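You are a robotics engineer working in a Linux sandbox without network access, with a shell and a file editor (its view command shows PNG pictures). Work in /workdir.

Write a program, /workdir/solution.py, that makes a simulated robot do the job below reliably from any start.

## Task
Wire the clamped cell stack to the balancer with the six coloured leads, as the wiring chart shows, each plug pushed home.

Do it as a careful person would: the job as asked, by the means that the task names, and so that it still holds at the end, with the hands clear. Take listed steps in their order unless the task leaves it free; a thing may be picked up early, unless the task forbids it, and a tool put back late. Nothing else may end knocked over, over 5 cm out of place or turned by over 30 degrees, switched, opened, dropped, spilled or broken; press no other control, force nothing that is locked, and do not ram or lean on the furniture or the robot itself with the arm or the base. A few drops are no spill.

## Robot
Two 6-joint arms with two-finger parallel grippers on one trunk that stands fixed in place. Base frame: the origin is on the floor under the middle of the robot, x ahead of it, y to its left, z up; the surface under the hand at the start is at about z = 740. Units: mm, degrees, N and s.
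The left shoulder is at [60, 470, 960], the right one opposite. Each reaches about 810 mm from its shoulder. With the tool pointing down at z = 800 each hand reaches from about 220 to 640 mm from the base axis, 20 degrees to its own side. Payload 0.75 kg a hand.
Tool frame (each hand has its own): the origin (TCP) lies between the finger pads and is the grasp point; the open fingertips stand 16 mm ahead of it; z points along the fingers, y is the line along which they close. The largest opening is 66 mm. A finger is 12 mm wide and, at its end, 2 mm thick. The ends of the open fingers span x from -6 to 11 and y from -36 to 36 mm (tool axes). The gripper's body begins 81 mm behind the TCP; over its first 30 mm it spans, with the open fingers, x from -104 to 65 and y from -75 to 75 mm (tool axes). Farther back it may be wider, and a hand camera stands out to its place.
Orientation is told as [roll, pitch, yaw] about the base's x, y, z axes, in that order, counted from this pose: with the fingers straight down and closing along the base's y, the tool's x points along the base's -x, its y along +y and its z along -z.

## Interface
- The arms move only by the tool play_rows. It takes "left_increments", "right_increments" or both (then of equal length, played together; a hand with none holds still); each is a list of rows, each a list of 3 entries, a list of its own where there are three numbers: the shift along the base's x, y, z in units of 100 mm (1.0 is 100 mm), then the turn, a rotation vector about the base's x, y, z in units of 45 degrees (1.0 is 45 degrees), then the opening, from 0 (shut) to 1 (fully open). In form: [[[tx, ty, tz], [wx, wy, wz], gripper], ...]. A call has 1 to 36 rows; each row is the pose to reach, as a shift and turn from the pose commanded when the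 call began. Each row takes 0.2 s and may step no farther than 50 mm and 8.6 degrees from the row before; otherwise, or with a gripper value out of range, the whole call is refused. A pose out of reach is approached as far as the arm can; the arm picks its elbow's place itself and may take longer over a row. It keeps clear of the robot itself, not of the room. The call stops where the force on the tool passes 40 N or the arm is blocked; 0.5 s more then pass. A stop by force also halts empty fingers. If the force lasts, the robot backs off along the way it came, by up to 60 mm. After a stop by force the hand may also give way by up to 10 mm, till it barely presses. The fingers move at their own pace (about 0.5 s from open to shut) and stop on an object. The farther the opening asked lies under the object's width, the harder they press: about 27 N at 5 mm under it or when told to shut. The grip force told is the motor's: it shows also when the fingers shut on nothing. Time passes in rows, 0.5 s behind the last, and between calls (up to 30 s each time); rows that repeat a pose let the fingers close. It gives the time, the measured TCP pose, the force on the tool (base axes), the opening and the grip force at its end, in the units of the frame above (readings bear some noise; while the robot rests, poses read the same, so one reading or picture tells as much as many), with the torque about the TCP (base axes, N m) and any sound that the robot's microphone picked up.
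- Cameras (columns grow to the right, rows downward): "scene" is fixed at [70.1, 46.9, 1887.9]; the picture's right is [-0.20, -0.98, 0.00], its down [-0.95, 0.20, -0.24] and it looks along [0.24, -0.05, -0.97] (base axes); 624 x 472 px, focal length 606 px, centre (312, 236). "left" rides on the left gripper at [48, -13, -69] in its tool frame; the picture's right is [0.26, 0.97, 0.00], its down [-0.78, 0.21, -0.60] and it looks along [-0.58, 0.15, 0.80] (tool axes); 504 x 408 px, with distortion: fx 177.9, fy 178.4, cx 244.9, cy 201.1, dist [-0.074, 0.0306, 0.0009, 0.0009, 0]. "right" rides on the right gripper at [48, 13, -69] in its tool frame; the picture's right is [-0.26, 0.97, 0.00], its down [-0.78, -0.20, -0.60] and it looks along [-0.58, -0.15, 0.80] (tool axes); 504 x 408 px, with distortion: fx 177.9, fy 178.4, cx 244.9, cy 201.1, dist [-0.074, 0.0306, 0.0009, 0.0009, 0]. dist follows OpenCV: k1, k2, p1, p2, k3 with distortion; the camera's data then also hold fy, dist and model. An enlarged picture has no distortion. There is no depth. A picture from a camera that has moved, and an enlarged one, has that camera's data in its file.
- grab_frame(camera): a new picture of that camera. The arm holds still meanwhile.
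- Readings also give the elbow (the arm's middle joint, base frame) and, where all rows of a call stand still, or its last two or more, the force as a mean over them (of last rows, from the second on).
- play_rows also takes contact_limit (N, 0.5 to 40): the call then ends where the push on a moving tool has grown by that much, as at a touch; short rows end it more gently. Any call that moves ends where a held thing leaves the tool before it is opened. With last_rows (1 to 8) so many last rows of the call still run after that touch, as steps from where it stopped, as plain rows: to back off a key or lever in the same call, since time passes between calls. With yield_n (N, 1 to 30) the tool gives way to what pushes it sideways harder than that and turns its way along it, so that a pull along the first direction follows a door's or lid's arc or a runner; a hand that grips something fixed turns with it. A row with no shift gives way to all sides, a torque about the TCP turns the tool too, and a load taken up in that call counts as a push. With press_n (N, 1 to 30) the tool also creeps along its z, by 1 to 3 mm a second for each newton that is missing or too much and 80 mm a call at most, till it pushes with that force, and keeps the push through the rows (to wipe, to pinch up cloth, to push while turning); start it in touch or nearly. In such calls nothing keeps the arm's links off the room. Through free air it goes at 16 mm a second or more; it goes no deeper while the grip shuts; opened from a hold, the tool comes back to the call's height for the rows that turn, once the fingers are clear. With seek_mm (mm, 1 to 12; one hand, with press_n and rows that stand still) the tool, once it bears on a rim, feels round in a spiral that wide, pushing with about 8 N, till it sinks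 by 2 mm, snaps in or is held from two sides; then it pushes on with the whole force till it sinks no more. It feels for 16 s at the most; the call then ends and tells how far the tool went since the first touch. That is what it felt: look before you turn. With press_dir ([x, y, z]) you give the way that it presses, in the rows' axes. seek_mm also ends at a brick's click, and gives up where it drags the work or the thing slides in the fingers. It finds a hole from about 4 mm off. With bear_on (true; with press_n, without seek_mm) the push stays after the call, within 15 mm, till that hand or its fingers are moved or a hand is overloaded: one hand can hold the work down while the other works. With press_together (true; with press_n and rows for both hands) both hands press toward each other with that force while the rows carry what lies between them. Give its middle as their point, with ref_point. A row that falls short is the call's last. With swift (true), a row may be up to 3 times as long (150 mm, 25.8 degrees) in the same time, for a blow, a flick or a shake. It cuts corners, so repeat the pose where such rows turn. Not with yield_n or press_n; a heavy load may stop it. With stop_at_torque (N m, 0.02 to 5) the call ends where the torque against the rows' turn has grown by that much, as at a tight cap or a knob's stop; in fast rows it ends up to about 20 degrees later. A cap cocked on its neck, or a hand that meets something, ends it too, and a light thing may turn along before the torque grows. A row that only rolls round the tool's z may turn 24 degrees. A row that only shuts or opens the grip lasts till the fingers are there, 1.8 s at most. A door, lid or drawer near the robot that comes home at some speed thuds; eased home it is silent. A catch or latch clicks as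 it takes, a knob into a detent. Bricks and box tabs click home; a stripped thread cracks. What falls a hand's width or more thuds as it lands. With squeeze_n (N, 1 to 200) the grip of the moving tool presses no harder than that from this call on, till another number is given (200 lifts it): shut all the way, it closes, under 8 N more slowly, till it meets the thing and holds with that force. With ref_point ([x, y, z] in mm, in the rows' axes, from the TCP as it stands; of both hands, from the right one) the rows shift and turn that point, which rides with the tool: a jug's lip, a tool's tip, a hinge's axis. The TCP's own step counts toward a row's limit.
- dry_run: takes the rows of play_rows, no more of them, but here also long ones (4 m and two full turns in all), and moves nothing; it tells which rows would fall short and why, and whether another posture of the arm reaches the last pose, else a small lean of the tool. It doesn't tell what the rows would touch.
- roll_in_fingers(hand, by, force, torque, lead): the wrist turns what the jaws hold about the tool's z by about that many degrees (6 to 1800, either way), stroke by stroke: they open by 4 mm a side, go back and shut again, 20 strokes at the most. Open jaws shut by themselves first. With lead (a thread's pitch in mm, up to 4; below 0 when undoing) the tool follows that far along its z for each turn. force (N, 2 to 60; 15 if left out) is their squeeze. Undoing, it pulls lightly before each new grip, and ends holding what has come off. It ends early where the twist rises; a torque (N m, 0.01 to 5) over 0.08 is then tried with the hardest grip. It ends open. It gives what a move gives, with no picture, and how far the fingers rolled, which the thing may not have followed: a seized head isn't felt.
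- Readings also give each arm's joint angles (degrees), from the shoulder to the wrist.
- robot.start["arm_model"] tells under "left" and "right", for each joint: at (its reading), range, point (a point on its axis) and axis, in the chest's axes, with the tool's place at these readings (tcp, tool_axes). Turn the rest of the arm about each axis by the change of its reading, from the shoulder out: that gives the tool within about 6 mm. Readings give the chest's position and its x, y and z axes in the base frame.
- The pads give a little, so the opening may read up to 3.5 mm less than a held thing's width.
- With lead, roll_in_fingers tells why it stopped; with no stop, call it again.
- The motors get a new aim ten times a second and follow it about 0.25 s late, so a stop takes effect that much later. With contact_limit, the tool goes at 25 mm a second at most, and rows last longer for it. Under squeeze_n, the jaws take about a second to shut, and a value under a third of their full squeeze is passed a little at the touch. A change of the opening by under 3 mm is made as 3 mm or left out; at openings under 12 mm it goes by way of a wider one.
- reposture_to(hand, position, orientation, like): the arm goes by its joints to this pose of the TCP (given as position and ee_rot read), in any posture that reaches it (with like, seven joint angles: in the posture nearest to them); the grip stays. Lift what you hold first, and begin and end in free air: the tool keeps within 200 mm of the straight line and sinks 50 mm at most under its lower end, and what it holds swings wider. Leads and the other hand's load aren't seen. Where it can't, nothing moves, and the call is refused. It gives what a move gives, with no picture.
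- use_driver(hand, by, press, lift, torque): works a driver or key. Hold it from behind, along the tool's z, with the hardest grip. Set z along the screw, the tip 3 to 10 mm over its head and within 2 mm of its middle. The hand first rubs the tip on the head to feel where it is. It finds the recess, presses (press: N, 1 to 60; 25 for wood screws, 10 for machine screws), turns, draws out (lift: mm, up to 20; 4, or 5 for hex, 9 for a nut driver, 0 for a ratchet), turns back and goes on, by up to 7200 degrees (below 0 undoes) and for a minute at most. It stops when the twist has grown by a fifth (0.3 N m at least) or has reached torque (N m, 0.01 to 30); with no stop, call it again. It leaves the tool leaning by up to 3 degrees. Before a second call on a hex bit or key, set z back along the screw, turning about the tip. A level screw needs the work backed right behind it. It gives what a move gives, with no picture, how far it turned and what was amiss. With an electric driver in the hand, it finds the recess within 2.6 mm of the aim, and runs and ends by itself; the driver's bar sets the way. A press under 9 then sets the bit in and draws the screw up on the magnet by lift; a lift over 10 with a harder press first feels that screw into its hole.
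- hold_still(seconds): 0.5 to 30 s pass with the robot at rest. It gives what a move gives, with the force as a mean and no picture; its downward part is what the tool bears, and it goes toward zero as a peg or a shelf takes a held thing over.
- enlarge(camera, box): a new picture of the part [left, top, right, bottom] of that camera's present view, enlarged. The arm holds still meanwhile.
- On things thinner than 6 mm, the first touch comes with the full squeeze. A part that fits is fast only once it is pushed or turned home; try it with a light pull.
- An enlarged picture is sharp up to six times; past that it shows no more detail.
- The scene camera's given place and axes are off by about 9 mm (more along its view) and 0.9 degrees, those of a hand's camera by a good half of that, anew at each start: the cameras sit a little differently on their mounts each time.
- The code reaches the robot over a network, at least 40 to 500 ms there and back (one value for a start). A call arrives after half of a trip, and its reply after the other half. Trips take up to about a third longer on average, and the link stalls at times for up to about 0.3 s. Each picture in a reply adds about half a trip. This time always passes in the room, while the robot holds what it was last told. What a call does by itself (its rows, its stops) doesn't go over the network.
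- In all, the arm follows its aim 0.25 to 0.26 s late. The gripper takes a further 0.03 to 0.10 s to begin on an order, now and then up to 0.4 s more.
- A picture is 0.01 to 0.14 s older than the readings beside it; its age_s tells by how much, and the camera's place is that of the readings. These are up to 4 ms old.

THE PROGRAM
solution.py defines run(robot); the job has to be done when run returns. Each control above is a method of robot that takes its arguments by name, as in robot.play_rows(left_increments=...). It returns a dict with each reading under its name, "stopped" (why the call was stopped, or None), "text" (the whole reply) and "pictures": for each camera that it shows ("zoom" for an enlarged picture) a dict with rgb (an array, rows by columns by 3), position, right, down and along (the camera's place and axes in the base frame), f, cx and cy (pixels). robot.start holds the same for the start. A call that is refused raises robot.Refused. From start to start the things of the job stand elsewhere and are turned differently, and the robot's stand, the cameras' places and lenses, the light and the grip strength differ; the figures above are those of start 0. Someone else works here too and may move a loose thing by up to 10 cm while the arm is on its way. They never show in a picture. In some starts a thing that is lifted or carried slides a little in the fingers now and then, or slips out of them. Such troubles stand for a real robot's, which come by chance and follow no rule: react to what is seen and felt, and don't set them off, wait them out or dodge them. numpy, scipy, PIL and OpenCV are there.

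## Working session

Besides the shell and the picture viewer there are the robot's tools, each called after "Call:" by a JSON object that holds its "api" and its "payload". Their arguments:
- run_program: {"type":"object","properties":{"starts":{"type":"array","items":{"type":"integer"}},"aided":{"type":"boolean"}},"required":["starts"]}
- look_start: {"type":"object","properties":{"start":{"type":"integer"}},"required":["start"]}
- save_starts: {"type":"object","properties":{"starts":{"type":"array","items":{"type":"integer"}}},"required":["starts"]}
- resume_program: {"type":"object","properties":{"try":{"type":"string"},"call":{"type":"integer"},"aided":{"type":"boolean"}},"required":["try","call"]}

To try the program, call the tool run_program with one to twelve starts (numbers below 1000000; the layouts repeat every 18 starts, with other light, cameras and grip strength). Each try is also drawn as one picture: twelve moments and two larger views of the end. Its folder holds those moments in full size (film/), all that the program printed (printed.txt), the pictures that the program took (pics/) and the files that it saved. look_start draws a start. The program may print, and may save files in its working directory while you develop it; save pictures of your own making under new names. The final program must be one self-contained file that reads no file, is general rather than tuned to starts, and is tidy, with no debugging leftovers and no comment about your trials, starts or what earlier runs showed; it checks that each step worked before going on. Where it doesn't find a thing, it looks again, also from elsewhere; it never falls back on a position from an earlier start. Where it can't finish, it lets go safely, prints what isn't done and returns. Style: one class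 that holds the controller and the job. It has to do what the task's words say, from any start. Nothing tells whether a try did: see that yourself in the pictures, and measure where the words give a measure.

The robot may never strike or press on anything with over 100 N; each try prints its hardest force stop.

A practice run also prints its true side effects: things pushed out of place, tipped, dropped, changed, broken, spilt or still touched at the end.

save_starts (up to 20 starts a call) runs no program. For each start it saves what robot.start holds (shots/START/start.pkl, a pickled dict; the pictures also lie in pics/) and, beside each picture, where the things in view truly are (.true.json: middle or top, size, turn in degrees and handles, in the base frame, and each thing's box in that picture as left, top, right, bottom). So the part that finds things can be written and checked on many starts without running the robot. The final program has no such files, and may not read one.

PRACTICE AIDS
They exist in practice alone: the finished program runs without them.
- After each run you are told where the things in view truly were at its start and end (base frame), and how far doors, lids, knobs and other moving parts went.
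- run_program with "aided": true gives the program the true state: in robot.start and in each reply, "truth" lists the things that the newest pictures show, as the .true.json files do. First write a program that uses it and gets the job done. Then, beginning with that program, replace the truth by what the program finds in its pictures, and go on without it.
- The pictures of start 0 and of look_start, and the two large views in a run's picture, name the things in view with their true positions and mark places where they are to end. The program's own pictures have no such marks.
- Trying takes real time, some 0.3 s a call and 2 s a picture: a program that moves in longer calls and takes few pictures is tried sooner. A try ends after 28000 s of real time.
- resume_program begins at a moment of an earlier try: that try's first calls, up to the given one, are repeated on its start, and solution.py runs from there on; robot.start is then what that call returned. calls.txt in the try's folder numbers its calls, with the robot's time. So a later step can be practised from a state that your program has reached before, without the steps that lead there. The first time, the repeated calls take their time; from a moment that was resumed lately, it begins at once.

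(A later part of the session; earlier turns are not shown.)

```bash
cd /workdir && cat src/a_head.py src/d_base.py
```

```text
"""Wires the cell stack to the balancer with the six coloured leads.

The arms are first calibrated against the two socket panels. Each plug is then found with a hand
camera, taken by its body, set over its socket by sight, pushed home and checked. Plugs that the
inserting arm cannot take are passed over by the other hand or first laid down in a better place.
Lengths are in mm and angles in degrees; poses are 4 x 4 matrices in the base frame.
"""
import itertools
import re
from types import SimpleNamespace

import cv2
import numpy as np
from scipy import ndimage
from scipy.optimize import least_squares
from scipy.spatial.transform import Rotation

X, Y, Z = np.eye(3)
SIDE = {'left': 1.0, 'right': -1.0}
OTHER = {'left': 'right', 'right': 'left'}

# The wiring chart: lead colour -> (socket on the stack, socket on the balancer), in an order that keeps the way free.
WIRING = {'blue': ('B3', '4'), 'red': ('B4', '5'), 'black': ('B0', '1'),
          'white': ('T', '6'), 'yellow': ('B1', '2'), 'green': ('B2', '3')}

# Socket panels: names row by row from the far left, pitch along x and y, height, outline.
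PANELS = {'stack': SimpleNamespace(names=('B1', 'T', 'B3', 'B0', 'B2', 'B4'), pitch=(60, 50), height=122,
                                   low=(-61, -80), high=(57, 80)),
          'balancer': SimpleNamespace(names=('1', '2', '3', '4', '5', '6'), pitch=(50, 45), height=45,
                                      low=(-57, -73), high=(108, 73))}
SOCKETS = {name: (key, np.array([(0.5 - i // 3) * panel.pitch[0], (1 - i % 3) * panel.pitch[1], 0.0]))
           for key, panel in PANELS.items() for i, name in enumerate(panel.names)}
DISC_RADIUS = 10.6
TABLE_HEIGHT = 740.0

# Plug frame: origin in the middle of the body, z along the pin.
PLUG_HALF, PLUG_BEVEL, PLUG_FACE, PLUG_TIP, PLUG_TAIL = 6.5, 2.93, 16.0, 32.0, -28.0
BODY_WIDTH = 12.0
HANG_LENGTH, CABLE_BEND = 486.0, 28.0

# Tints as (log red/green, log blue/green) against the stack's grey top, with the range of their strength.
TINTS = {'neutral': ((0.02, -0.025), 0, 1.5), 'mat': ((-0.2, 0.135), 0.85, 1.3), 'brass': ((0.07, -0.32), 0.65, 1.5),
         'green': ((-0.6, -0.44), 0.55, 2), 'blue': ((-0.33, 0.5), 0.72, 2), 'red': ((0.8, 0.02), 0.5, 2),
         'yellow': ((0.15, -0.95), 0.75, 2)}

JOINT_RANGE = np.array([[-175, 175], [-104, 70], [20, 178], [-175, 175], [12, 126], [-175, 175]], float)
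FULL_OPENING = 66.0
WRIST_LENGTH = 199.7
HOVER, OVER_CABLES = 60.0, 260.0
TETHERED_SPEED = 8.0
TOUCH, HARD_STOP = 13.0, 70.0
TIME_LIMIT = 3300.0
STILL = (np.zeros(3), np.zeros(3))

# The hand as spheres (x, y, z, radius) in the tool frame; a finger's y counts from its pad.
FINGER = np.array([[x, y, z, r] for xs, y, z, r in (
    ((-1, 6.5), 1, 16, 1.5), ((-3.5, 7.5), 3.5, 8, 2.5), ((-6, 8), 6, -3, 4.5), ((-9, 8), 10.5, -17, 7.5),
    ((-13, 9), 14.5, -33, 10), ((-18, 17), 17, -49, 11.5), ((-10, 10), 17, -66, 13)) for x in xs])
PALM = np.array([[x, y, -85, 16] for x in (-8, 7) for y in range(-63, 64, 21)]
                + [[x, y, z, 9] for x, z in ((-107, -115), (-102, -102), (-69, -117), (-74, -130)) for y in (-15, 15)]
                + [[-88, 0, -116, 20], [-50, 0, -122, 16], [-10, 0, -115, 34], [0, 0, -150, 36], [0, 0, -190, 38],
                   [55, -16, -81, 14], [32, -8, -86, 8]])


def socket_of(colour, hand):
    """The left hand serves the stack and the right hand the balancer."""
    return WIRING[colour][hand == 'right']


def unit(v):
    return np.asarray(v, float) / np.linalg.norm(v)


def rigid(rotation=np.eye(3), origin=(0, 0, 0)):
    pose = np.eye(4)
    pose[:3, :3], pose[:3, 3] = rotation, origin
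    return pose


def shift(v):
    return rigid(origin=v)


def spin(axis, angle):
    """Turn about the x (0), y (1) or z (2) axis."""
    c, s = np.cos(np.radians(angle)), np.sin(np.radians(angle))
    i, j = (axis + 1) % 3, (axis + 2) % 3
    pose = np.eye(4)
    pose[i, i], pose[i, j], pose[j, i], pose[j, j] = c, -s, s, c
    return pose


def nudge(v):
    """Pose from a rotation vector and a shift."""
    return rigid(cv2.Rodrigues(np.radians(np.array(v[:3], float)))[0], v[3:6])


def turn_between(a, b):
    """Rotation vector, in base axes, that takes pose a to pose b."""
    return Rotation.from_matrix(b[:3, :3] @ a[:3, :3].T).as_rotvec(degrees=True)


def apart(a, b):
    return np.linalg.norm(a[:3, 3] - b[:3, 3])


def inverse(pose):
    return rigid(pose[:3, :3].T, -pose[:3, :3].T @ pose[:3, 3])


def apply(pose, points):
    return np.asarray(points, float) @ pose[:3, :3].T + pose[:3, 3]


def frame(z, x, origin):
    """Pose with its z along z and its x as near to x as can be."""
    z = unit(z)
    y = unit(np.cross(z, x))
    return rigid(np.c_[np.cross(y, z), y, z], origin)


def heading(angle):
    return np.array([np.cos(np.radians(angle)), np.sin(np.radians(angle)), 0.0])


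def bearing(v):
    return np.degrees(np.arctan2(v[1], v[0]))


def shoulder(hand):
    return np.array([60.0, 470.0 * SIDE[hand], 960.0])


def arm_chain(hand, q):
    """Elbow, wrist and tool pose at these joint angles."""
    s = SIDE[hand]
    upper = shift(shoulder(hand)) @ spin(2, -s * q[0]) @ spin(1, q[1])
    elbow = upper @ shift((60, 0, 300)) @ spin(1, q[2])
    wrist = elbow @ shift((0, 0, 300)) @ spin(2, -s * q[3]) @ spin(1, q[4]) @ spin(2, -s * q[5])
    return elbow[:3, 3], wrist[:3, 3], wrist @ shift(WRIST_LENGTH * Z)


def forward(hand, q):
    return arm_chain(hand, q)[2]


def backward(hand, pose):
    """Joint angles for a tool pose, or None where it is out of reach."""
    s = SIDE[hand]
    w = apply(pose, -WRIST_LENGTH * Z) - shoulder(hand)
    upper, skew = np.hypot(60, 300), np.arctan2(60, 300)
    c = (w @ w - upper ** 2 - 300 ** 2) / (2 * upper * 300)
    if abs(c) > 1:
        return None
    bend = np.arccos(c)
    lift = np.arctan2(np.hypot(w[0], w[1]), w[2]) - np.arctan2(300 * np.sin(bend), upper + 300 * np.cos(bend))
    m = inverse(spin(2, bearing(w)) @ spin(1, np.degrees(lift + bend))) @ pose
    return np.degrees([-s * np.arctan2(w[1], w[0]), lift - skew, bend + skew, -s * np.arctan2(m[1, 2], m[0, 2]),
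                       np.arccos(np.clip(m[2, 2], -1, 1)), -s * np.arctan2(m[2, 1], -m[2, 0])])


def joint_margin(q):
    return -np.inf if q is None else np.minimum(q - JOINT_RANGE[:, 0], JOINT_RANGE[:, 1] - q).min()


def hand_spheres(hand, opening):
    finger = FINGER + [0, opening / 2, 0, 0]
    return np.vstack([finger, finger * [1, -1, 1, 1], PALM * [1, SIDE[hand], 1, 1]])


def arm_spheres(hand, q, opening):
    """Centres and radii of the spheres that cover hand and forearm."""
    elbow, wrist, pose = arm_chain(hand, q)
    spheres = hand_spheres(hand, opening)
    forearm = wrist + np.linspace(0.13, 1, 7)[:, None] * (elbow - wrist)
    return np.vstack([apply(pose, spheres[:, :3]), forearm]), np.r_[spheres[:, 3], np.full(7, 40.0)]


def spheres_distance(a, b):
    return (np.linalg.norm(a[0][:, None] - b[0], axis=-1) - a[1][:, None] - b[1]).min()


def box_distance(points, low, high):
    d = np.maximum(np.subtract(low, points), np.subtract(points, high))
    return np.linalg.norm(np.maximum(d, 0), axis=-1) + np.minimum(d.max(-1), 0)


def segment_distance(points, a, b):
    along = np.clip((points - a) @ (b - a) / max((b - a) @ (b - a), 1e-9), 0, 1)
    return np.linalg.norm(points - a - along[..., None] * (b - a), axis=-1)


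def camera_mount(hand):
    s = SIDE[hand]
    return frame((-0.5769, 0.1532 * s, 0.8023), (0.2565 * s, 0.9665, 0), (47.9, -12.8 * s, -69.1))


def grip_pose(lean, station, sink, facing=1):
    """Tool pose in the frame of a plug whose x is up.

    The fingers point down and lean toward the pin (facing 1) or the cable (-1); their lowest corner is at that
    station along the plug and sink below its axis.
    """
    c, s = np.cos(np.radians(lean)), np.sin(np.radians(lean))
    pose = frame(s * facing * Z - c * X, s * X + c * facing * Z, station * Z - sink * X)
    return pose @ shift((2 if lean >= 0 else -7.5, 0, -17.5))


def hanging_cable(plug):
    """Points along a lead that hangs from a plug in that pose; the last is the middle of its far plug."""
    tail = -plug[:3, 2]
    outward = tail * [1, 1, 0] / max(np.hypot(*tail[:2]), 1e-6)
    first = np.arccos(np.clip(-tail[2], -0.999, 1)) / 2
    lengths = np.r_[np.arange(10, 130, 15), HANG_LENGTH]
    angles = 2 * np.arctan(np.tan(first / 2) * np.exp(-lengths / CABLE_BEND))
    out, up = 2 * CABLE_BEND * (np.sin(first) - np.sin(angles)), 2 * CABLE_BEND * (np.cos(angles) - np.cos(first)) - lengths
    return apply(plug, PLUG_TAIL * Z) + out[:, None] * outward + up[:, None] * Z


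def cable_gap(hand, tool, cable):
    """Least gap between a cable, given as a chain of points, and the body of the hand."""
    spheres = PALM * [1, SIDE[hand], 1, 1]
    centres = apply(tool, spheres[:, :3])
    return min((segment_distance(centres, a, b) - spheres[:, 3]).min() for a, b in zip(cable, cable[1:]))


AIR_GRIP = grip_pose(42, -1, 9.3)


class Wirer:
    """Drives the two arms and does the wiring job."""

    def __init__(self, robot):
        self.robot = robot
        self.reading = robot.start
        self.lens = {hand: robot.start['pictures'][hand] for hand in SIDE}
        self.opening = {hand: FULL_OPENING for hand in SIDE}
        self.offsets = {hand: np.zeros(6) for hand in SIDE}
        self.mount = {hand: camera_mount(hand) for hand in SIDE}
        self.grey = {}
        self.panel = {}
        self.table = TABLE_HEIGHT
        self.lying = {colour: [] for colour in WIRING}
        self.plugged = {}
        self.misses = []
        self.failed = {name: [] for name in SOCKETS}
        self.snapped = False
        self.felt_nothing = False
        self.held = {hand: None for hand in SIDE}

    # ---- state ----

    def read_joints(self, hand):
        """Joint angles as the motors tell them, for the tool pose that they report."""
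        told = np.delete(np.array(self.reading[hand + '_joint angles'], float), 2)
        turn = Rotation.from_euler('xyz', self.reading[hand + '_ee_rot'], degrees=True).as_matrix()
        q = backward(hand, rigid(turn @ np.diag([-1.0, 1, -1]), self.reading[hand + '_position']))
        return q if q is not None and np.abs(q - told).max() < 3 else told

    def joints(self, hand):
        return self.read_joints(hand) + self.offsets[hand]

    def tool(self, hand):
        return forward(hand, self.joints(hand))

    def check_time(self):
        if self.reading['time_s'] - self.robot.start['time_s'] > TIME_LIMIT:
            raise RuntimeError('the job takes too long')

    def socket(self, name):
        panel, point = SOCKETS[name]
        return apply(self.panel[panel], point)

    def clearance(self, hand, q, opening, loose=(), load=None):
        """Least gap between the arm and the room; the fingertips may come down to the table."""
        centres, radii = arm_spheres(hand, q, opening)
        if load:
            centres = np.vstack([centres, apply(forward(hand, q) @ load.pose, [PLUG_TAIL * Z, PLUG_TIP * Z])])
            radii = np.r_[radii, 8, 8]
        gaps = [centres[:, 2] - self.table + 12 * (radii < 8), box_distance(centres, (-300, -700, 0), (165, 700, 845))]
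        for key, pose in self.panel.items():
            panel = PANELS[key]
            gaps.append(box_distance(apply(inverse(pose), centres), (*panel.low, -200), (*panel.high, 0))
                        + 4 * (radii < 8))
        if 'stack' in self.panel:
            local = apply(inverse(self.panel['stack']), centres)
            gaps += [box_distance(local, (215, -340, -200), (600, 250, 230)), 300 - local[:, 0],
                     box_distance(local, (-60, 530, -200), (600, 900, 0))]
        for name in self.plugged:
            foot = self.socket(name)
            gaps.append(np.minimum(segment_distance(centres, foot, foot + 26 * Z) - 8,
                                   segment_distance(centres, foot, foot + 46 * Z) - 3))
        for plug in loose:
            gaps.append(segment_distance(centres, *apply(plug, [-12 * Z, 12 * Z])) - PLUG_HALF + 6 * (radii < 5))
        return (np.min(gaps, axis=0) - radii).min()

    # ---- motion ----

    def play(self, moves, **options):
        """Plays rows of (shift in mm, turn in degrees) for one hand or both; tells whether they ran to their end."""
        for hand, rows in moves.items():
            grip = float(np.clip(self.opening[hand] / FULL_OPENING, 0, 1))
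            options[hand + '_increments'] = [[[float(v) / 100 for v in step], [float(v) / 45 for v in turn], grip]
                                             for step, turn in rows]
        self.reading = self.robot.play_rows(**options)
        sounds = ' '.join(re.findall(r'heard:.*', self.reading['text']))
        self.snapped |= 'snap' in sounds
        for plug in self.plugged.values():
            plug.trusted &= 'pop' not in sounds
        if any(float(force) > HARD_STOP for force in re.findall(r'(\d[\d.]*) N', self.reading['stopped'] or '')):
            raise RuntimeError('an arm is caught on something')
        return not self.reading['stopped']

    def follow(self, paths, speed):
        """Moves each of these hands through a dense list of joint angles that begins where its arm is."""
        progress = {}
        for hand, path in paths.items():
            poses = [forward(hand, q - self.offsets[hand]) for q in path]
            costs = [max(apart(a, b) / speed, np.linalg.norm(turn_between(a, b)) / min(speed / 2, 7), np.abs(r - q).max() / 9, 1e-6)
                     for a, b, q, r in zip(poses, poses[1:], path, path[1:])]
            progress[hand] = np.r_[0, np.cumsum(costs)]
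        count, poses = int(np.ceil(max((marks[-1] for marks in progress.values()), default=0))), {}
        for hand, path in paths.items():
            marks = np.linspace(0, progress[hand][-1], count + 1)
            poses[hand] = [forward(hand, q - self.offsets[hand]) for q in
                           np.array([np.interp(marks, progress[hand], column) for column in np.transpose(path)]).T]
        for first in range(0, count, 24):
            if not self.play({hand: [(pose[:3, 3] - way[first][:3, 3], turn_between(way[first], pose))
                                     for pose in way[first + 1:first + 25]] for hand, way in poses.items()}):
                return False
        return True

    def stretch(self, hand, a, b):
        """Joint angles from a to b: the wrist turns evenly while the fingers keep to a straight line."""
        start, end = forward(hand, a)[:3, 3], forward(hand, b)[:3, 3]
        count = int(max(np.linalg.norm(end - start) / 15, np.abs(b - a).max() / 6)) + 1
        path = []
        for share in np.linspace(0, 1, count + 1)[1:]:
            q = a + share * (b - a)
            pose = forward(hand, q)
            miss = start + share * (end - start) - pose[:3, 3]
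            slopes = np.array([forward(hand, q + step)[:3, 3] - pose[:3, 3] for step in np.eye(6)[:3]]).T
            q[:3] += np.linalg.solve(slopes.T @ slopes + 0.3 * np.eye(3), slopes.T @ miss)
            path.append(q)
        return path

    def path_through(self, hand, keys):
        path = [self.joints(hand)]
        for q in keys:
            path += self.stretch(hand, path[-1], q)
        return path

    def moved(self, hand, q, by):
        """Joint angles with the fingers shifted by that much, as far as they reach with the wrist as it is."""
        goal = forward(hand, q)[:3, 3] + by
        fit = least_squares(lambda v: np.r_[forward(hand, np.r_[v, q[3:]])[:3, 3] - goal, 0.05 * (v - q[:3])],
                            np.clip(q[:3], JOINT_RANGE[:3, 0] + 6, JOINT_RANGE[:3, 1] - 6),
                            bounds=(JOINT_RANGE[:3, 0] + 5, JOINT_RANGE[:3, 1] - 5))
        return np.r_[fit.x, q[3:]]

    def raised(self, hand, q, height):
        return self.moved(hand, q, max(height - forward(hand, q)[2, 3], 0) * Z)

    def path_clearance(self, hand, path):
        """Least gap along a path, where it is tighter than at its ends."""
        opening = max(self.reading[hand + '_opening'], self.opening[hand])
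        other = arm_spheres(OTHER[hand], self.joints(OTHER[hand]), self.reading[OTHER[hand] + '_opening'])
        gaps = np.array([min(self.clearance(hand, q, opening, load=self.held[hand]),
                             spheres_distance(arm_spheres(hand, q, opening), other)) for q in path])
        steps = np.arange(len(path))
        allowed = np.minimum(np.minimum(gaps[0] - 2 + 3 * steps, gaps[-1] - 2 + 3 * steps[::-1]), 25)
        return min((gaps - allowed).min(), min(joint_margin(q) for q in path[1:]) + 6)

    def travel(self, hand, goal, speed=40):
        """Goes to these joint angles, over the top of whatever is in the way; tells whether the hand got there."""
        if goal is None:
            return False
        careful = self.plugged and apart(self.tool(hand), forward(hand, goal)) > 50
        for heights in ((OVER_CABLES, 320) if careful else (0, 80, 140, 200, OVER_CABLES, 320), (OVER_CABLES, 320)):
            here, best = self.joints(hand), None
            for height in heights:
                path = self.path_through(hand, [self.raised(hand, q, self.table + height) for q in (here, goal) if height] + [goal])
                gap = self.path_clearance(hand, path)
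                if best is None or gap > best[0]:
                    best = gap, path
                if gap >= 0:
                    break
            if self.follow({hand: best[1]}, speed):
                return True
            if self.held[hand]:
                self.step(hand, 30 * Z)
            else:
                self.back_out(hand)
        return False

    def back_out(self, hand):
        """Draws the empty hand up, too gently to pull a plug, and turns its fingers down so that cables slide off."""
        for attempt in range(8):
            pose, turn = self.tool(hand), np.zeros(3)
            rise = self.table + OVER_CABLES - pose[2, 3]
            if rise < 10 and attempt > 1:
                return
            if attempt:
                top = pose[:3, 3] + max(rise + 25, 25) * Z
                down, outward = 0.7 * (attempt > 3) * heading(100 * attempt) - Z, heading(bearing(top - shoulder(hand)))
                goals = [frame(down + lean * outward, pose[:3, 0], top) for lean in (0, 0.2, 0.4, 0.7, 1)]
                turn = turn_between(pose, next((goal for goal in goals if joint_margin(backward(hand, goal)) > 8), pose))
            count = int(max(min(rise / 3.2, 24), np.linalg.norm(turn) / 5, 2))
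            self.play({hand: [(np.zeros(3), turn * k / count) for k in range(1, count + 1)]}, press_n=4, press_dir=[0, 0, 1])

    def step(self, hand, by, turn=(0, 0, 0), speed=10, **options):
        """A short straight move of the commanded pose."""
        count = int(max(np.linalg.norm(by) / speed, np.linalg.norm(turn) / 4)) + 1
        return self.play({hand: [(np.multiply(by, k / count), np.multiply(turn, k / count))
                                 for k in range(1, count + 1)]}, **options)

    def settle(self, hand, goal, tolerance):
        """Takes out what the soft joints left of the way to a pose; tells whether the hand is near it."""
        pose = self.tool(hand)
        miss, turn = goal[:3, 3] - pose[:3, 3], turn_between(pose, goal)
        if np.linalg.norm(miss) > 60 or np.linalg.norm(turn) > 30:
            return False
        return (np.linalg.norm(miss) < tolerance and np.linalg.norm(turn) < tolerance / 2) or self.step(hand, miss, turn)

    def go(self, hand, pose, tolerance=4, speed=40):
        """Travels to a tool pose and settles there; tells whether the hand got there."""
        return self.travel(hand, backward(hand, pose), speed) and self.settle(hand, pose, tolerance)

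    def approach(self, hand, point, goal, axis, stages, tolerance):
        """Brings a point of the hand along an axis to each of these distances from the goal.

        The arm only advances and the wrist corrects sideways, so that the big joints never reverse in their play.
        Where the hand bears on something, it eases off. Tells whether the point is at its goal or nearly so.
        """
        for count, distance in enumerate(list(stages) + [stages[-1]] * 6):
            pose = self.tool(hand)
            error = goal - apply(pose, point)
            ahead = error @ axis - distance
            miss = error - (error @ axis) * axis
            if count and np.dot(self.reading[hand + '_force'], axis) < -TOUCH:
                return self.step(hand, -3 * axis) and error @ axis < stages[-1] + 4
            if count >= len(stages) and np.linalg.norm(miss) < tolerance and ahead < 1:
                return True
            wrist = apply(pose, -WRIST_LENGTH * Z)
            lever = apply(pose, point) - wrist
            slide = miss - axis * (miss @ lever) / (axis @ lever)
            turn = np.cross(lever, slide) / (lever @ lever)
            advance = axis * max(ahead - slide @ axis, 0) if ahead > 0.7 else 0
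            if not self.step(hand, advance + np.cross(turn, pose[:3, 3] - wrist), np.degrees(turn), speed=8):
                return False
        return True

    def wait(self, seconds):
        self.reading = self.robot.hold_still(seconds=seconds)

    def set_opening(self, hand, opening):
        self.opening[hand] = opening
        self.play({hand: [STILL] * 2})

    def park(self, hand):
        pose = frame(-Z, -X, (290, 440 * SIDE[hand], self.table + 290))
        if np.linalg.norm(self.tool(hand)[:3, 3] - pose[:3, 3]) > 40:
            self.travel(hand, backward(hand, pose))

    # ---- looking ----

    def look(self, hand, target, zoom):
        """An enlarged picture around a point, with the camera's calibrated pose."""
        lens = self.lens[hand]
        size = np.array(lens['rgb'].shape[1::-1])
        p = apply(inverse(self.tool(hand) @ self.mount[hand]), target)
        ray = p[:2] / max(p[2], 1)
        bend = 1 + np.polyval([lens['dist'][1], lens['dist'][0], 0], ray @ ray) if 'dist' in lens else 1
        half = size / 2 / zoom
        middle = np.clip(ray * bend * lens['f'] + [lens['cx'], lens['cy']], half, size - half)
        box = [float(v) for v in np.r_[middle - half, middle + half]]
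        picture = self.robot.enlarge(camera=hand, box=box)['pictures']['zoom']
        view = SimpleNamespace(hand=hand, q=self.read_joints(hand), image=np.float32(picture['rgb']), focal=picture['f'],
                               centre=np.array([picture['cx'], picture['cy']]) - 0.5)
        view.free = finger_mask(view, self.mount[hand], self.reading[hand + '_opening'])
        self.place_camera(view)
        if hand in self.grey:
            tint_maps(view, self.grey[hand])
        return view

    def place_camera(self, view):
        view.tool = forward(view.hand, view.q + self.offsets[view.hand])
        view.camera = view.tool @ self.mount[view.hand]
        view.to_camera = inverse(view.camera)

    def viewpoint(self, hand, target, direction, distance, roll, sight=(-0.16, 0, 1)):
        """Tool pose whose camera sees the target from that direction, along the tool's line of sight."""
        camera = frame(-np.asarray(direction), heading(180 + roll), target + distance * unit(direction))
        return camera @ inverse(frame(sight, X, self.mount[hand][:3, 3]))

    def look_from_above(self, hand, target, distance, zoom, lean=np.zeros(3)):
        """Brings the camera over a point, as nearly from above as the arm allows, and looks; None if it cannot."""
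        inward = unit((shoulder(hand) - target) * [1, 1, 0])
        here, options = self.joints(hand), []
        for tilt, roll in itertools.product((0, 0.2, 0.4, 0.7, 1.0), (0, -30, 30, -60, 60, -90, 90)):
            q = backward(hand, self.viewpoint(hand, target, Z + lean + tilt * inward, distance, roll))
            if joint_margin(q) > 8 and self.clearance(hand, q, 0) > 25:
                low = max(self.table + OVER_CABLES - 30 - forward(hand, q)[2, 3], 0) * bool(self.plugged)
                options.append((100 * tilt + abs(roll) / 3 + np.abs(q - here).max() / 10 + low, q))
        if not options:
            return None
        self.opening[hand] = 0
        self.travel(hand, min(options, key=lambda option: option[0])[1])
        return self.look(hand, target, zoom)

    # ---- calibration ----

    def find_panels(self):
        """First sight of the stack and the balancer; gives the views that showed them."""
        views = []
        for key, middle in (('balancer', (440, -190)), ('stack', (440, 10))):
            for dx, dy, lean in ((0, 0, 0), (0, -70, 0), (0, 70, 0), (0, 0, -0.3), (60, -100, -0.3), (-60, 100, 0.2)):
                guess = shift((middle[0] + dx, middle[1] + dy, self.table + PANELS[key].height))
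                view = self.look_from_above('right', guess[:3, 3], 350, 1.8, lean * X)
                found = view and find_panel(view, key, guess, 130)
                if found and len(found[1]) >= 5:
                    self.panel[key] = shift((*found[0][:2, 3], guess[2, 3]))
                    views.append(view)
                    break
            else:
                raise RuntimeError('the %s was not found' % key)
        return views

    def calibration_poses(self, hand, target, count, random):
        """Varied arm postures that show the target, in a short order."""
        poses = []
        while len(poses) < count:
            pose = self.viewpoint(hand, target, Z + np.r_[random.uniform(-0.9, 0.9, 2), 0], random.uniform(170, 320),
                                  random.uniform(-90, 90) - 30 * SIDE[hand], (-0.2, random.uniform(-0.5, 0.5), 1))
            q = backward(hand, pose)
            if joint_margin(q) > 10 and self.clearance(hand, q, 0) > 55:
                poses.append(q)
        order = [self.joints(hand)]
        while poses:
            order.append(poses.pop(int(np.argmin([np.abs(q - order[-1]).max() for q in poses]))))
        return order[1:]

    def adjust(self, sightings):
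        """Fits joint offsets, camera mounts and panel poses to all the discs seen."""
        spread = np.r_[np.tile([1, 0.5, 0.5, 2.5, 2, 4, 0.35, 0.35, 0.35, 4, 4, 8], 2), np.tile([100, 100, 5, 5], 2)]
        anchors = [np.r_[self.panel[key][:2, 3], TABLE_HEIGHT + PANELS[key].height] for key in PANELS]

        def install(v):
            for hand, part in zip(SIDE, v[:24].reshape(2, 12)):
                self.offsets[hand], self.mount[hand] = part[:6], camera_mount(hand) @ nudge(part[6:])
            for key, anchor, part in zip(PANELS, anchors, v[24:].reshape(2, 4)):
                self.panel[key] = shift(anchor + part[:3]) @ spin(2, part[3])

        def residual(v):
            install(v)
            errors = [v / spread]
            for view, key, points, pixels, weights in sightings:
                self.place_camera(view)
                errors.append(weights @ (project(view, apply(self.panel[key], points)) - pixels).ravel())
            return np.concatenate(errors)

        install(least_squares(residual, np.zeros(32), x_scale=spread, loss='soft_l1', f_scale=3, max_nfev=12).x)
        self.table = np.mean([self.panel[key][2, 3] - PANELS[key].height for key in PANELS])

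    def sight_panels(self, view, span):
        """What a view tells of the panels, weighted by the unsteadiness of the arm's readings."""
        self.place_camera(view)
        sightings = []
        for key, pose in self.panel.items():
            found = visible(view, project(view, pose[:3, 3])) and find_panel(view, key, pose, span)
            if not found or (span > 20 and len(found[1]) < 5):
                continue
            seen = apply(view.to_camera @ found[0], found[1])
            jitter = np.array([(project(view, apply(view.camera @ nudge(step), seen))
                                - project(view, apply(view.camera, seen))).ravel()
                               for step in np.diag([0.1] * 3 + [0.35] * 3)]).T
            weights = np.linalg.inv(np.linalg.cholesky(jitter @ jitter.T + 0.01 * np.eye(len(jitter))))
            sightings.append((view, key, found[1], found[2], weights))
        return sightings

    def calibrate(self):
        """Learns where the hands and their cameras truly are, from views of the socket panels."""
        self.park('left')
        views, random = self.find_panels(), np.random.default_rng(0)
        sightings = [s for view in views for s in self.sight_panels(view, 30)]
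        for hand, targets in (('right', ('balancer', 'stack')), ('left', ('stack', 'stack'))):
            self.opening[hand], good = 0, 0
            for target in targets * 3:
                for q in self.calibration_poses(hand, self.panel[target][:3, 3], 7, random):
                    self.travel(hand, q)
                    views.append(self.look(hand, self.panel[target][:3, 3], 2.2))
                    new = self.sight_panels(views[-1], 60 if good < 4 else 20)
                    sightings += new
                    good += bool(new)
                    if new and good in (1, 2, 4, 7):
                        self.adjust(sightings)
                if good >= 11:
                    break
            if good < 7:
                raise RuntimeError('the %s camera could not be calibrated' % hand)
            self.park(hand)
        self.adjust(sightings)
        sightings = [s for view in views for s in self.sight_panels(view, 10)]
        self.adjust(sightings)
        top = apply(self.panel['stack'], [[(x, y, 0) for x in range(-40, 40, 4)] for y in range(-60, 60, 4)])
        for hand in SIDE:
            self.grey[hand] = np.median([np.median(sample(view.image, project(view, top)), (0, 1))
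                                         for view, key, *_ in sightings if (view.hand, key) == (hand, 'stack')], 0)
```

```bash
cd /workdir && cat m61.py; cat lib.py; cat lg.sh fl.sh; cat src/dev.py; cat src/x10.py; ls runs | tail -14
```

```text
exec(open('m47.py').read().split("def make")[0])
import re
n=0
for d in sorted(glob.glob('runs/041_start*')):
    run=d[5:]; C=calls(run); ev=[(int(m[1]),m[2]) for m in re.finditer(r"\[(\d+)-\d+\] face_cable\['(\w+)'\]",open(d+'/out.txt').read())]
    for (a,h),v in zip(ev,some(run,[a for a,h in ev])):
        w=prep(v); k=max(k for k in C if k<=a and C[k][0]=='play_rows'); w.reading=C[k][2]; w.robot=Fake(w,w.reading)
        for p in w.plugged.values(): p.trusted=True
        o=OTHER[h]; tail=lambda x: apply(w.tool(x)@w.held[x].pose,PLUG_TAIL*Z)
        t0={x:tail(x) for x in SIDE}; T=w.tool(h); hd=-(w.tool(o)@w.held[o].pose)[:3,2]
        w.draw_apart(h); t1={x:tail(x) for x in SIDE}
        print(run[9:],a,h,'fw %4.0f pitch %2.0f'%(bearing(T[:3,2]),np.degrees(np.arccos(-T[2,2]))),'htail',hd.round(1),'d0',(t0[o]-t0[h]).round(0),'d1',(t1[o]-t1[h]).round(0),'slack %.0f'%(np.linalg.norm(t0[o]-t0[h])-np.linalg.norm(t1[o]-t1[h])),'mv',(t1[h]-t0[h]).round(0),'margin %.0f %.0f'%(joint_margin(w.joints(h)),joint_margin(w.joints(o))))
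import pickle, sys, glob
src = ''.join(open(f).read() for f in sorted(glob.glob('/workdir/src/[a-h]_*.py')))
exec(src)
np.set_printoptions(precision=2, suppress=True, linewidth=220)
def views(run):
    out = []
    with open('/workdir/runs/%s/views.pkl' % run, 'rb') as f:
        while True:
            try: d = pickle.load(f)
            except EOFError: break
            v = SimpleNamespace(**d); v.rgb = v.image; v.image = np.float32(v.image)
            v.free = np.unpackbits(v.free)[:v.image.shape[0] * v.image.shape[1]].reshape(v.image.shape[:2]) > 0
            out.append(v)
    return out
def wirer(v):
    w = Wirer.__new__(Wirer); vars(w).update(pickle.loads(v.state)); return w
def sheet(ims, cols, path='/workdir/tmp/a.png', scale=1.0):
    ims = [np.uint8(np.clip(i, 0, 255)) for i in ims]; ims = [np.dstack([i] * 3) if i.ndim == 2 else i for i in ims]
    if scale != 1: ims = [cv2.resize(i, None, fx=scale, fy=scale, interpolation=cv2.INTER_AREA) for i in ims]
    h = max(i.shape[0] for i in ims); w = max(i.shape[1] for i in ims)
    S = np.zeros((h * ((len(ims) + cols - 1) // cols), w * cols, 3), np.uint8)
    for k, i in enumerate(ims): S[k // cols * h:k // cols * h + i.shape[0], k % cols * w:k % cols * w + i.shape[1]] = i
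    cv2.imwrite(path, S[..., ::-1])
def label(im, t):
    im = np.ascontiguousarray(np.uint8(np.clip(im, 0, 255))); cv2.putText(im, str(t), (4, 16), 0, .55, (255, 0, 255), 2); return im
def outline(v):
    im = v.rgb.copy(); e = v.free ^ ndimage.binary_erosion(v.free, border_value=1); im[e] = (255, 0, 255); return im
def greys(V, w):
    G = {}
    for h in SIDE:
        R = []
        for v in V:
            if v.hand == h and 'calibrate' in v.tag and np.linalg.norm(v.target - w.panel['stack'][:3, 3]) < 40:
                w.place_camera(v); gx, gy = np.mgrid[-40:40:4, -60:60:4]; px = project(v, apply(w.panel['stack'], np.stack([gx, gy, 0 * gx], -1)))
                R.append(np.median(sample(v.image, px)[visible(v, px)], 0))
        G[h] = np.median(R, 0)
    return G
def draw(im, v, pose, col=(255, 0, 255)):
    pts = plug_outline(v, pose)[0]
    for p in project(v, apply(pose, pts)): cv2.circle(im, tuple(np.int32(np.round(p * 8))), 6, col, -1, cv2.LINE_AA, 3)

def calls(run):
    out = {}
    with open('/workdir/runs/%s/calls.pkl' % run, 'rb') as f:
        while True:
            try: n, k, kw, r = pickle.load(f)
            except EOFError: break
            out[n] = (k, kw, r)
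    return out
def prep(v):
    w = wirer(v); tint_maps(v, w.grey[v.hand]); return w
#!/bin/bash
# lg.sh RUN [lo hi]: condensed log
awk -v lo=${2:-0} -v hi=${3:-99999} '{ if (match($0, /\[[0-9]+/)) n = substr($0, RSTART + 1, RLENGTH - 1) + 0; if ($1 == "thread") n = last; last = n; if (n >= lo && n <= hi) print }' runs/$1/out.txt | grep -v "approach\|press\[\|meeting_point\|offer\[" | grep -v "check_hold.*True\|sight_socket.*\*" | cut -c1-${W:-150} | sed 's/stopped in row//; s/the force on the tool passed its limit/FORCE/; s/(the readings.*//'
#!/bin/bash
awk -v lo=$2 -v hi=$3 '{ if (match($0, /\[[0-9]+/)) n = substr($0, RSTART + 1, RLENGTH - 1) + 0; if (n>=lo && n<=hi) print }' runs/$1/out.txt | cut -c1-${W:-180}


# ======== development hooks (not part of the final program) ========
import pickle, time, os, traceback
np.set_printoptions(precision=2, suppress=True, linewidth=220)
OUT = open('out.txt', 'w'); LOG = []; CALLS = [0]
def P(*a): print(*a, file=OUT, flush=True)
STATE = ('opening', 'offsets', 'mount', 'panel', 'table', 'lying', 'plugged', 'held')
class Spy:
    def __init__(s, robot): s._r = robot; s.start = robot.start; s.Refused = robot.Refused; s.truth = robot.start.get('truth'); s.n = 0
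    def __getattr__(s, k):
        f = getattr(s._r, k)
        def g(**kw):
            r = f(**kw); s.n += 1; s.truth = r.get('truth') or s.truth; s.last = r
            with open('calls.pkl', 'ab') as fh: pickle.dump((s.n, k, kw, {a: b for a, b in r.items() if a not in ('pictures',)}), fh)
            if r.get('stopped'): P('   [%d] STOP' % s.n, r['stopped'][:110])
            for l in r.get('text', '').split('\n'):
                if 'heard' in l: P('   [%d]' % s.n, l)
            if (r.get('stopped') or 'pop' in r.get('text', '')) and getattr(Spy, 'w', None) and Spy.shots < 14 and len(Spy.w.panel) == 2:
                Spy.shots += 1; overview(Spy.w, 'stop')
            return r
        return g
Spy.shots = 0
_look = Wirer.look
def look(self, hand, target, zoom):
    import sys
    v = _look(self, hand, target, zoom)
    d = {k: x for k, x in vars(v).items() if k not in ('tint', 'light', 'smooth')}; d['image'] = v.image.astype(np.uint8); d['free'] = np.packbits(v.free); d['n'] = self.robot.n
    d['tag'] = sys._getframe(1).f_code.co_name + '<' + sys._getframe(2).f_code.co_name; d['truth'] = self.robot.truth; d['target'] = np.array(target)
    d['state'] = pickle.dumps({k: v for k, v in vars(self).items() if k not in ('robot', 'reading', 'lens')}); d['tools'] = {h: self.tool(h) for h in SIDE}
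    d['open'] = self.reading[hand + '_opening']
    with open('views.pkl', 'ab') as f: pickle.dump(d, f)
    v.n = self.robot.n
    return v
Wirer.look = look
def mark(w, name):
    P('MARK', name, 'call', w.robot.n, 't', w.reading['time_s'])
    pickle.dump({k: v for k, v in vars(w).items() if k not in ('robot', 'reading')}, open('state_%d.pkl' % w.robot.n, 'wb'))
def resume(robot, path):
    spy = Spy(robot); w = Wirer.__new__(Wirer); w.robot = spy
    vars(w).update(pickle.load(open('/workdir/runs/' + path, 'rb')))
    spy.n = int(path.split('state_')[1][:-4])
    w.reading = spy.hold_still(seconds=0.5)
    return w
def resume_view(robot, run, n):
    import glob
    spy = Spy(robot); w = Wirer.__new__(Wirer); w.robot = spy
    vars(w).update(pickle.load(open(sorted(glob.glob('/workdir/runs/%s/state_*.pkl' % run))[0], 'rb')))
    with open('/workdir/runs/%s/views.pkl' % run, 'rb') as f:
        while True:
            d = pickle.load(f)
            if d['n'] >= n: break
    vars(w).update(pickle.loads(d['state'])); spy.n = n
    w.reading = spy.hold_still(seconds=0.5)
    return w
def say(w, h, tag=''):
    T = w.tool(h); r = w.reading
    P('  [%d]' % w.robot.n, tag, 't', r['time_s'], T[:3, 3], 'F', r[h + '_force'], 'op', r[h + '_opening'], r[h + '_gripper_force'], 'q', w.joints(h).round(0))
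def trace(name, fmt=None):
    f = getattr(Wirer, name)
    def g(self, *a, **k):
        n0 = self.robot.n; t0 = time.process_time(); r = f(self, *a, **k)
        try: txt = fmt(self, a, r) if fmt else ''
        except Exception as e: txt = 'fmt ' + repr(e)
        P('[%d-%d] %s%s -> %s %s' % (n0, self.robot.n, name, [x for x in a if isinstance(x, str)], r if isinstance(r, (bool, str, np.bool_, type(None))) else '*', txt))
        return r
    setattr(Wirer, name, g)
def lean_of(G): return np.degrees(np.arctan2(G[2, 2], -G[0, 2]))
def showplan(w, p): return p and 'c%.0f %s op%d lean%.0f st%.0f at %s az%.0f lit%d' % (p.cost, p.hand, p.opening, lean_of(p.grip), apply(p.grip, (-2, 0, 17.5))[2], (p.plug.pose[:3, 3] - w.panel['stack'][:3, 3]).round(0), bearing(p.plug.pose[:3, 2]), len(p.plug.litter))
def showhold(w, h):
    L = w.held[h]
    if not L: return 'empty'
    G = inverse(L.pose); return 'lean%.1f corner%s yaw%.1f roll%.1f op%.1f' % (lean_of(G), apply(G, (-2, 0, 17.5)).round(1), np.degrees(L.pose[1, 2]), np.degrees(L.pose[1, 0]), w.reading[h + '_opening'])
trace('aim', lambda w, a, r: showplan(w, r))
trace('shut_on', lambda w, a, r: 'op %.1f miss %s' % (w.reading[a[0] + '_opening'], (inverse(a[2] @ a[3]) @ w.tool(a[0]))[:3, 3].round(1)))
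trace('grip_anew'); trace('start_over'); trace('pick')
trace('approach', lambda w, a, r: 'err %s' % (apply(w.tool(a[0]), a[1]) - a[2]).round(1))
trace('check_hold', lambda w, a, r: showhold(w, a[0]))
trace('sight_socket', lambda w, a, r: '%s %s tip-m %s' % ('HIDDEN' if r is a[2] else '', (r - w.socket(a[1])).round(1), (w.tip(a[0]) - r).round(1)))
_thread = Wirer.thread
def thread(w, h, s, home):
    n0 = w.robot.n; r = _thread(w, h, s, home)
    if w.holds(h): P('[%d-%d] thread' % (n0, w.robot.n), s, r is not None, 'az%.0f q%s tip %s tilt %s' % (bearing(home[:3, 0]), w.joints(h).round(0), (w.tip(h) - w.socket(s)).round(1), np.degrees((w.tool(h) @ w.held[h].pose)[:2, 2]).round(1)), showhold(w, h)[:32])
    return r
Wirer.thread = thread
trace('press_home', lambda w, a, r: '%s z %.1f' % (w.snapped, (w.tip(a[0]) - a[1])[2])); trace('sweep'); trace('draw_apart', lambda w, a, r: 'F %s' % [w.reading[h + '_force'] for h in SIDE]); trace('stand_by', lambda w, a, r: 'F %s' % [w.reading[h + '_force'] for h in SIDE])
trace('rock', lambda w, a, r: '%s z %.1f' % (a[1], (w.tip(a[0]) - a[2])[2]))
trace('back_out', lambda w, a, r: 'z %.0f tool_z %s' % (w.tool(a[0])[2, 3] - w.table, w.tool(a[0])[:3, 2]))
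trace('inspect', lambda w, a, r: str({k: v and round(float(v), 1) for k, v in r.items()}))
trace('regrip'); trace('mend'); trace('make_room'); trace('seat', lambda w, a, r: 'snap %s gap %s' % (w.snapped, GAP[0]))
GAP = [None]; _sg = Wirer.seat_gap
def seat_gap(w, view, s, plug):
    r = _sg(w, view, s, plug); GAP[0] = r and round(float(r), 1); return r
Wirer.seat_gap = seat_gap
TIME_LIMIT = 2600
trace('meeting_point', lambda w, a, r: str((r[0] - w.panel['stack'][:3, 3]).round(0)))
for n in ('hoist', 'catch', 'wire', 'fetch', 'connect', 'change_over', 'unplug', 'lay_down', 'draw_out', 'offer', 'refind'): trace(n)
_flp = find_hanging_plug
def find_hanging_plug(view, colour, guess, size):
    r = _flp(view, colour, guess, size)
    P('    [%d] hanging%d' % (view.n, size), None if r is None else '%s tilt %.0f' % ((r[:3, 3] - guess[:3, 3]).round(0), np.degrees(np.arccos(-r[2, 2]))))
    return r
def overview(w, tag):
    v = w.robot.enlarge(camera='scene', box=box_of(w))['pictures']['zoom']['rgb']
    cv2.imwrite('ov_%04d_%s.png' % (w.robot.n, tag), v[..., ::-1])
def box_of(w):
    p = w.scene
    c = apply(inverse(frame(p['along'], p['right'], p['position'])), w.panel['stack'][:3, 3] + (0, -100, -20))
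    u = np.array([p['cx'], p['cy']]) + p['f'] * c[:2] / c[2]; h = np.array([150, 113.])
    return [float(x) for x in np.r_[u - h, u + h]]

def report(w, tag):
    overview(w, tag); out = []
    plugs = [t for t in w.robot.truth or [] if 'plug' in t['name']]
    for c, ends in WIRING.items():
        for s in ends:
            d = [np.array(t['centre']) - w.socket(s) - 15 * Z for t in plugs if c in t['name']]
            d = min(d, key=np.linalg.norm) if d else None
            out.append('%s:%s' % (s, '?' if d is None else '%.0f' % d[2] if np.hypot(*d[:2]) < 12 else '-'))
    P('TRUE', tag, 'call', w.robot.n, 't', w.reading['time_s'], ' '.join(out)); return ' '.join(out)
def run(robot):
    try: main(robot)
    except Exception as e:
        P(traceback.format_exc()); print('CRASH', repr(e)[:150])
_wire = Wirer.wire
def wire(w, c):
    n = w.robot.n; _wire(w, c)
    if w.robot.n > n: overview(w, c); P('DONE', c, w.robot.n, 't', w.reading['time_s'], [s for s in WIRING[c] if s in w.plugged])
Wirer.wire = wire
def main(robot):
    w = Spy.w = Wirer(Spy(robot)); w.scene = robot.start['pictures']['scene']
    w.run(); overview(w, 'end')
041_start135
041_start136
042_start137
042_start138
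042_start139
042_start140
042_start141
042_start142
042_start143
042_start144
042_start145
042_start146
042_start147
042_start148
```

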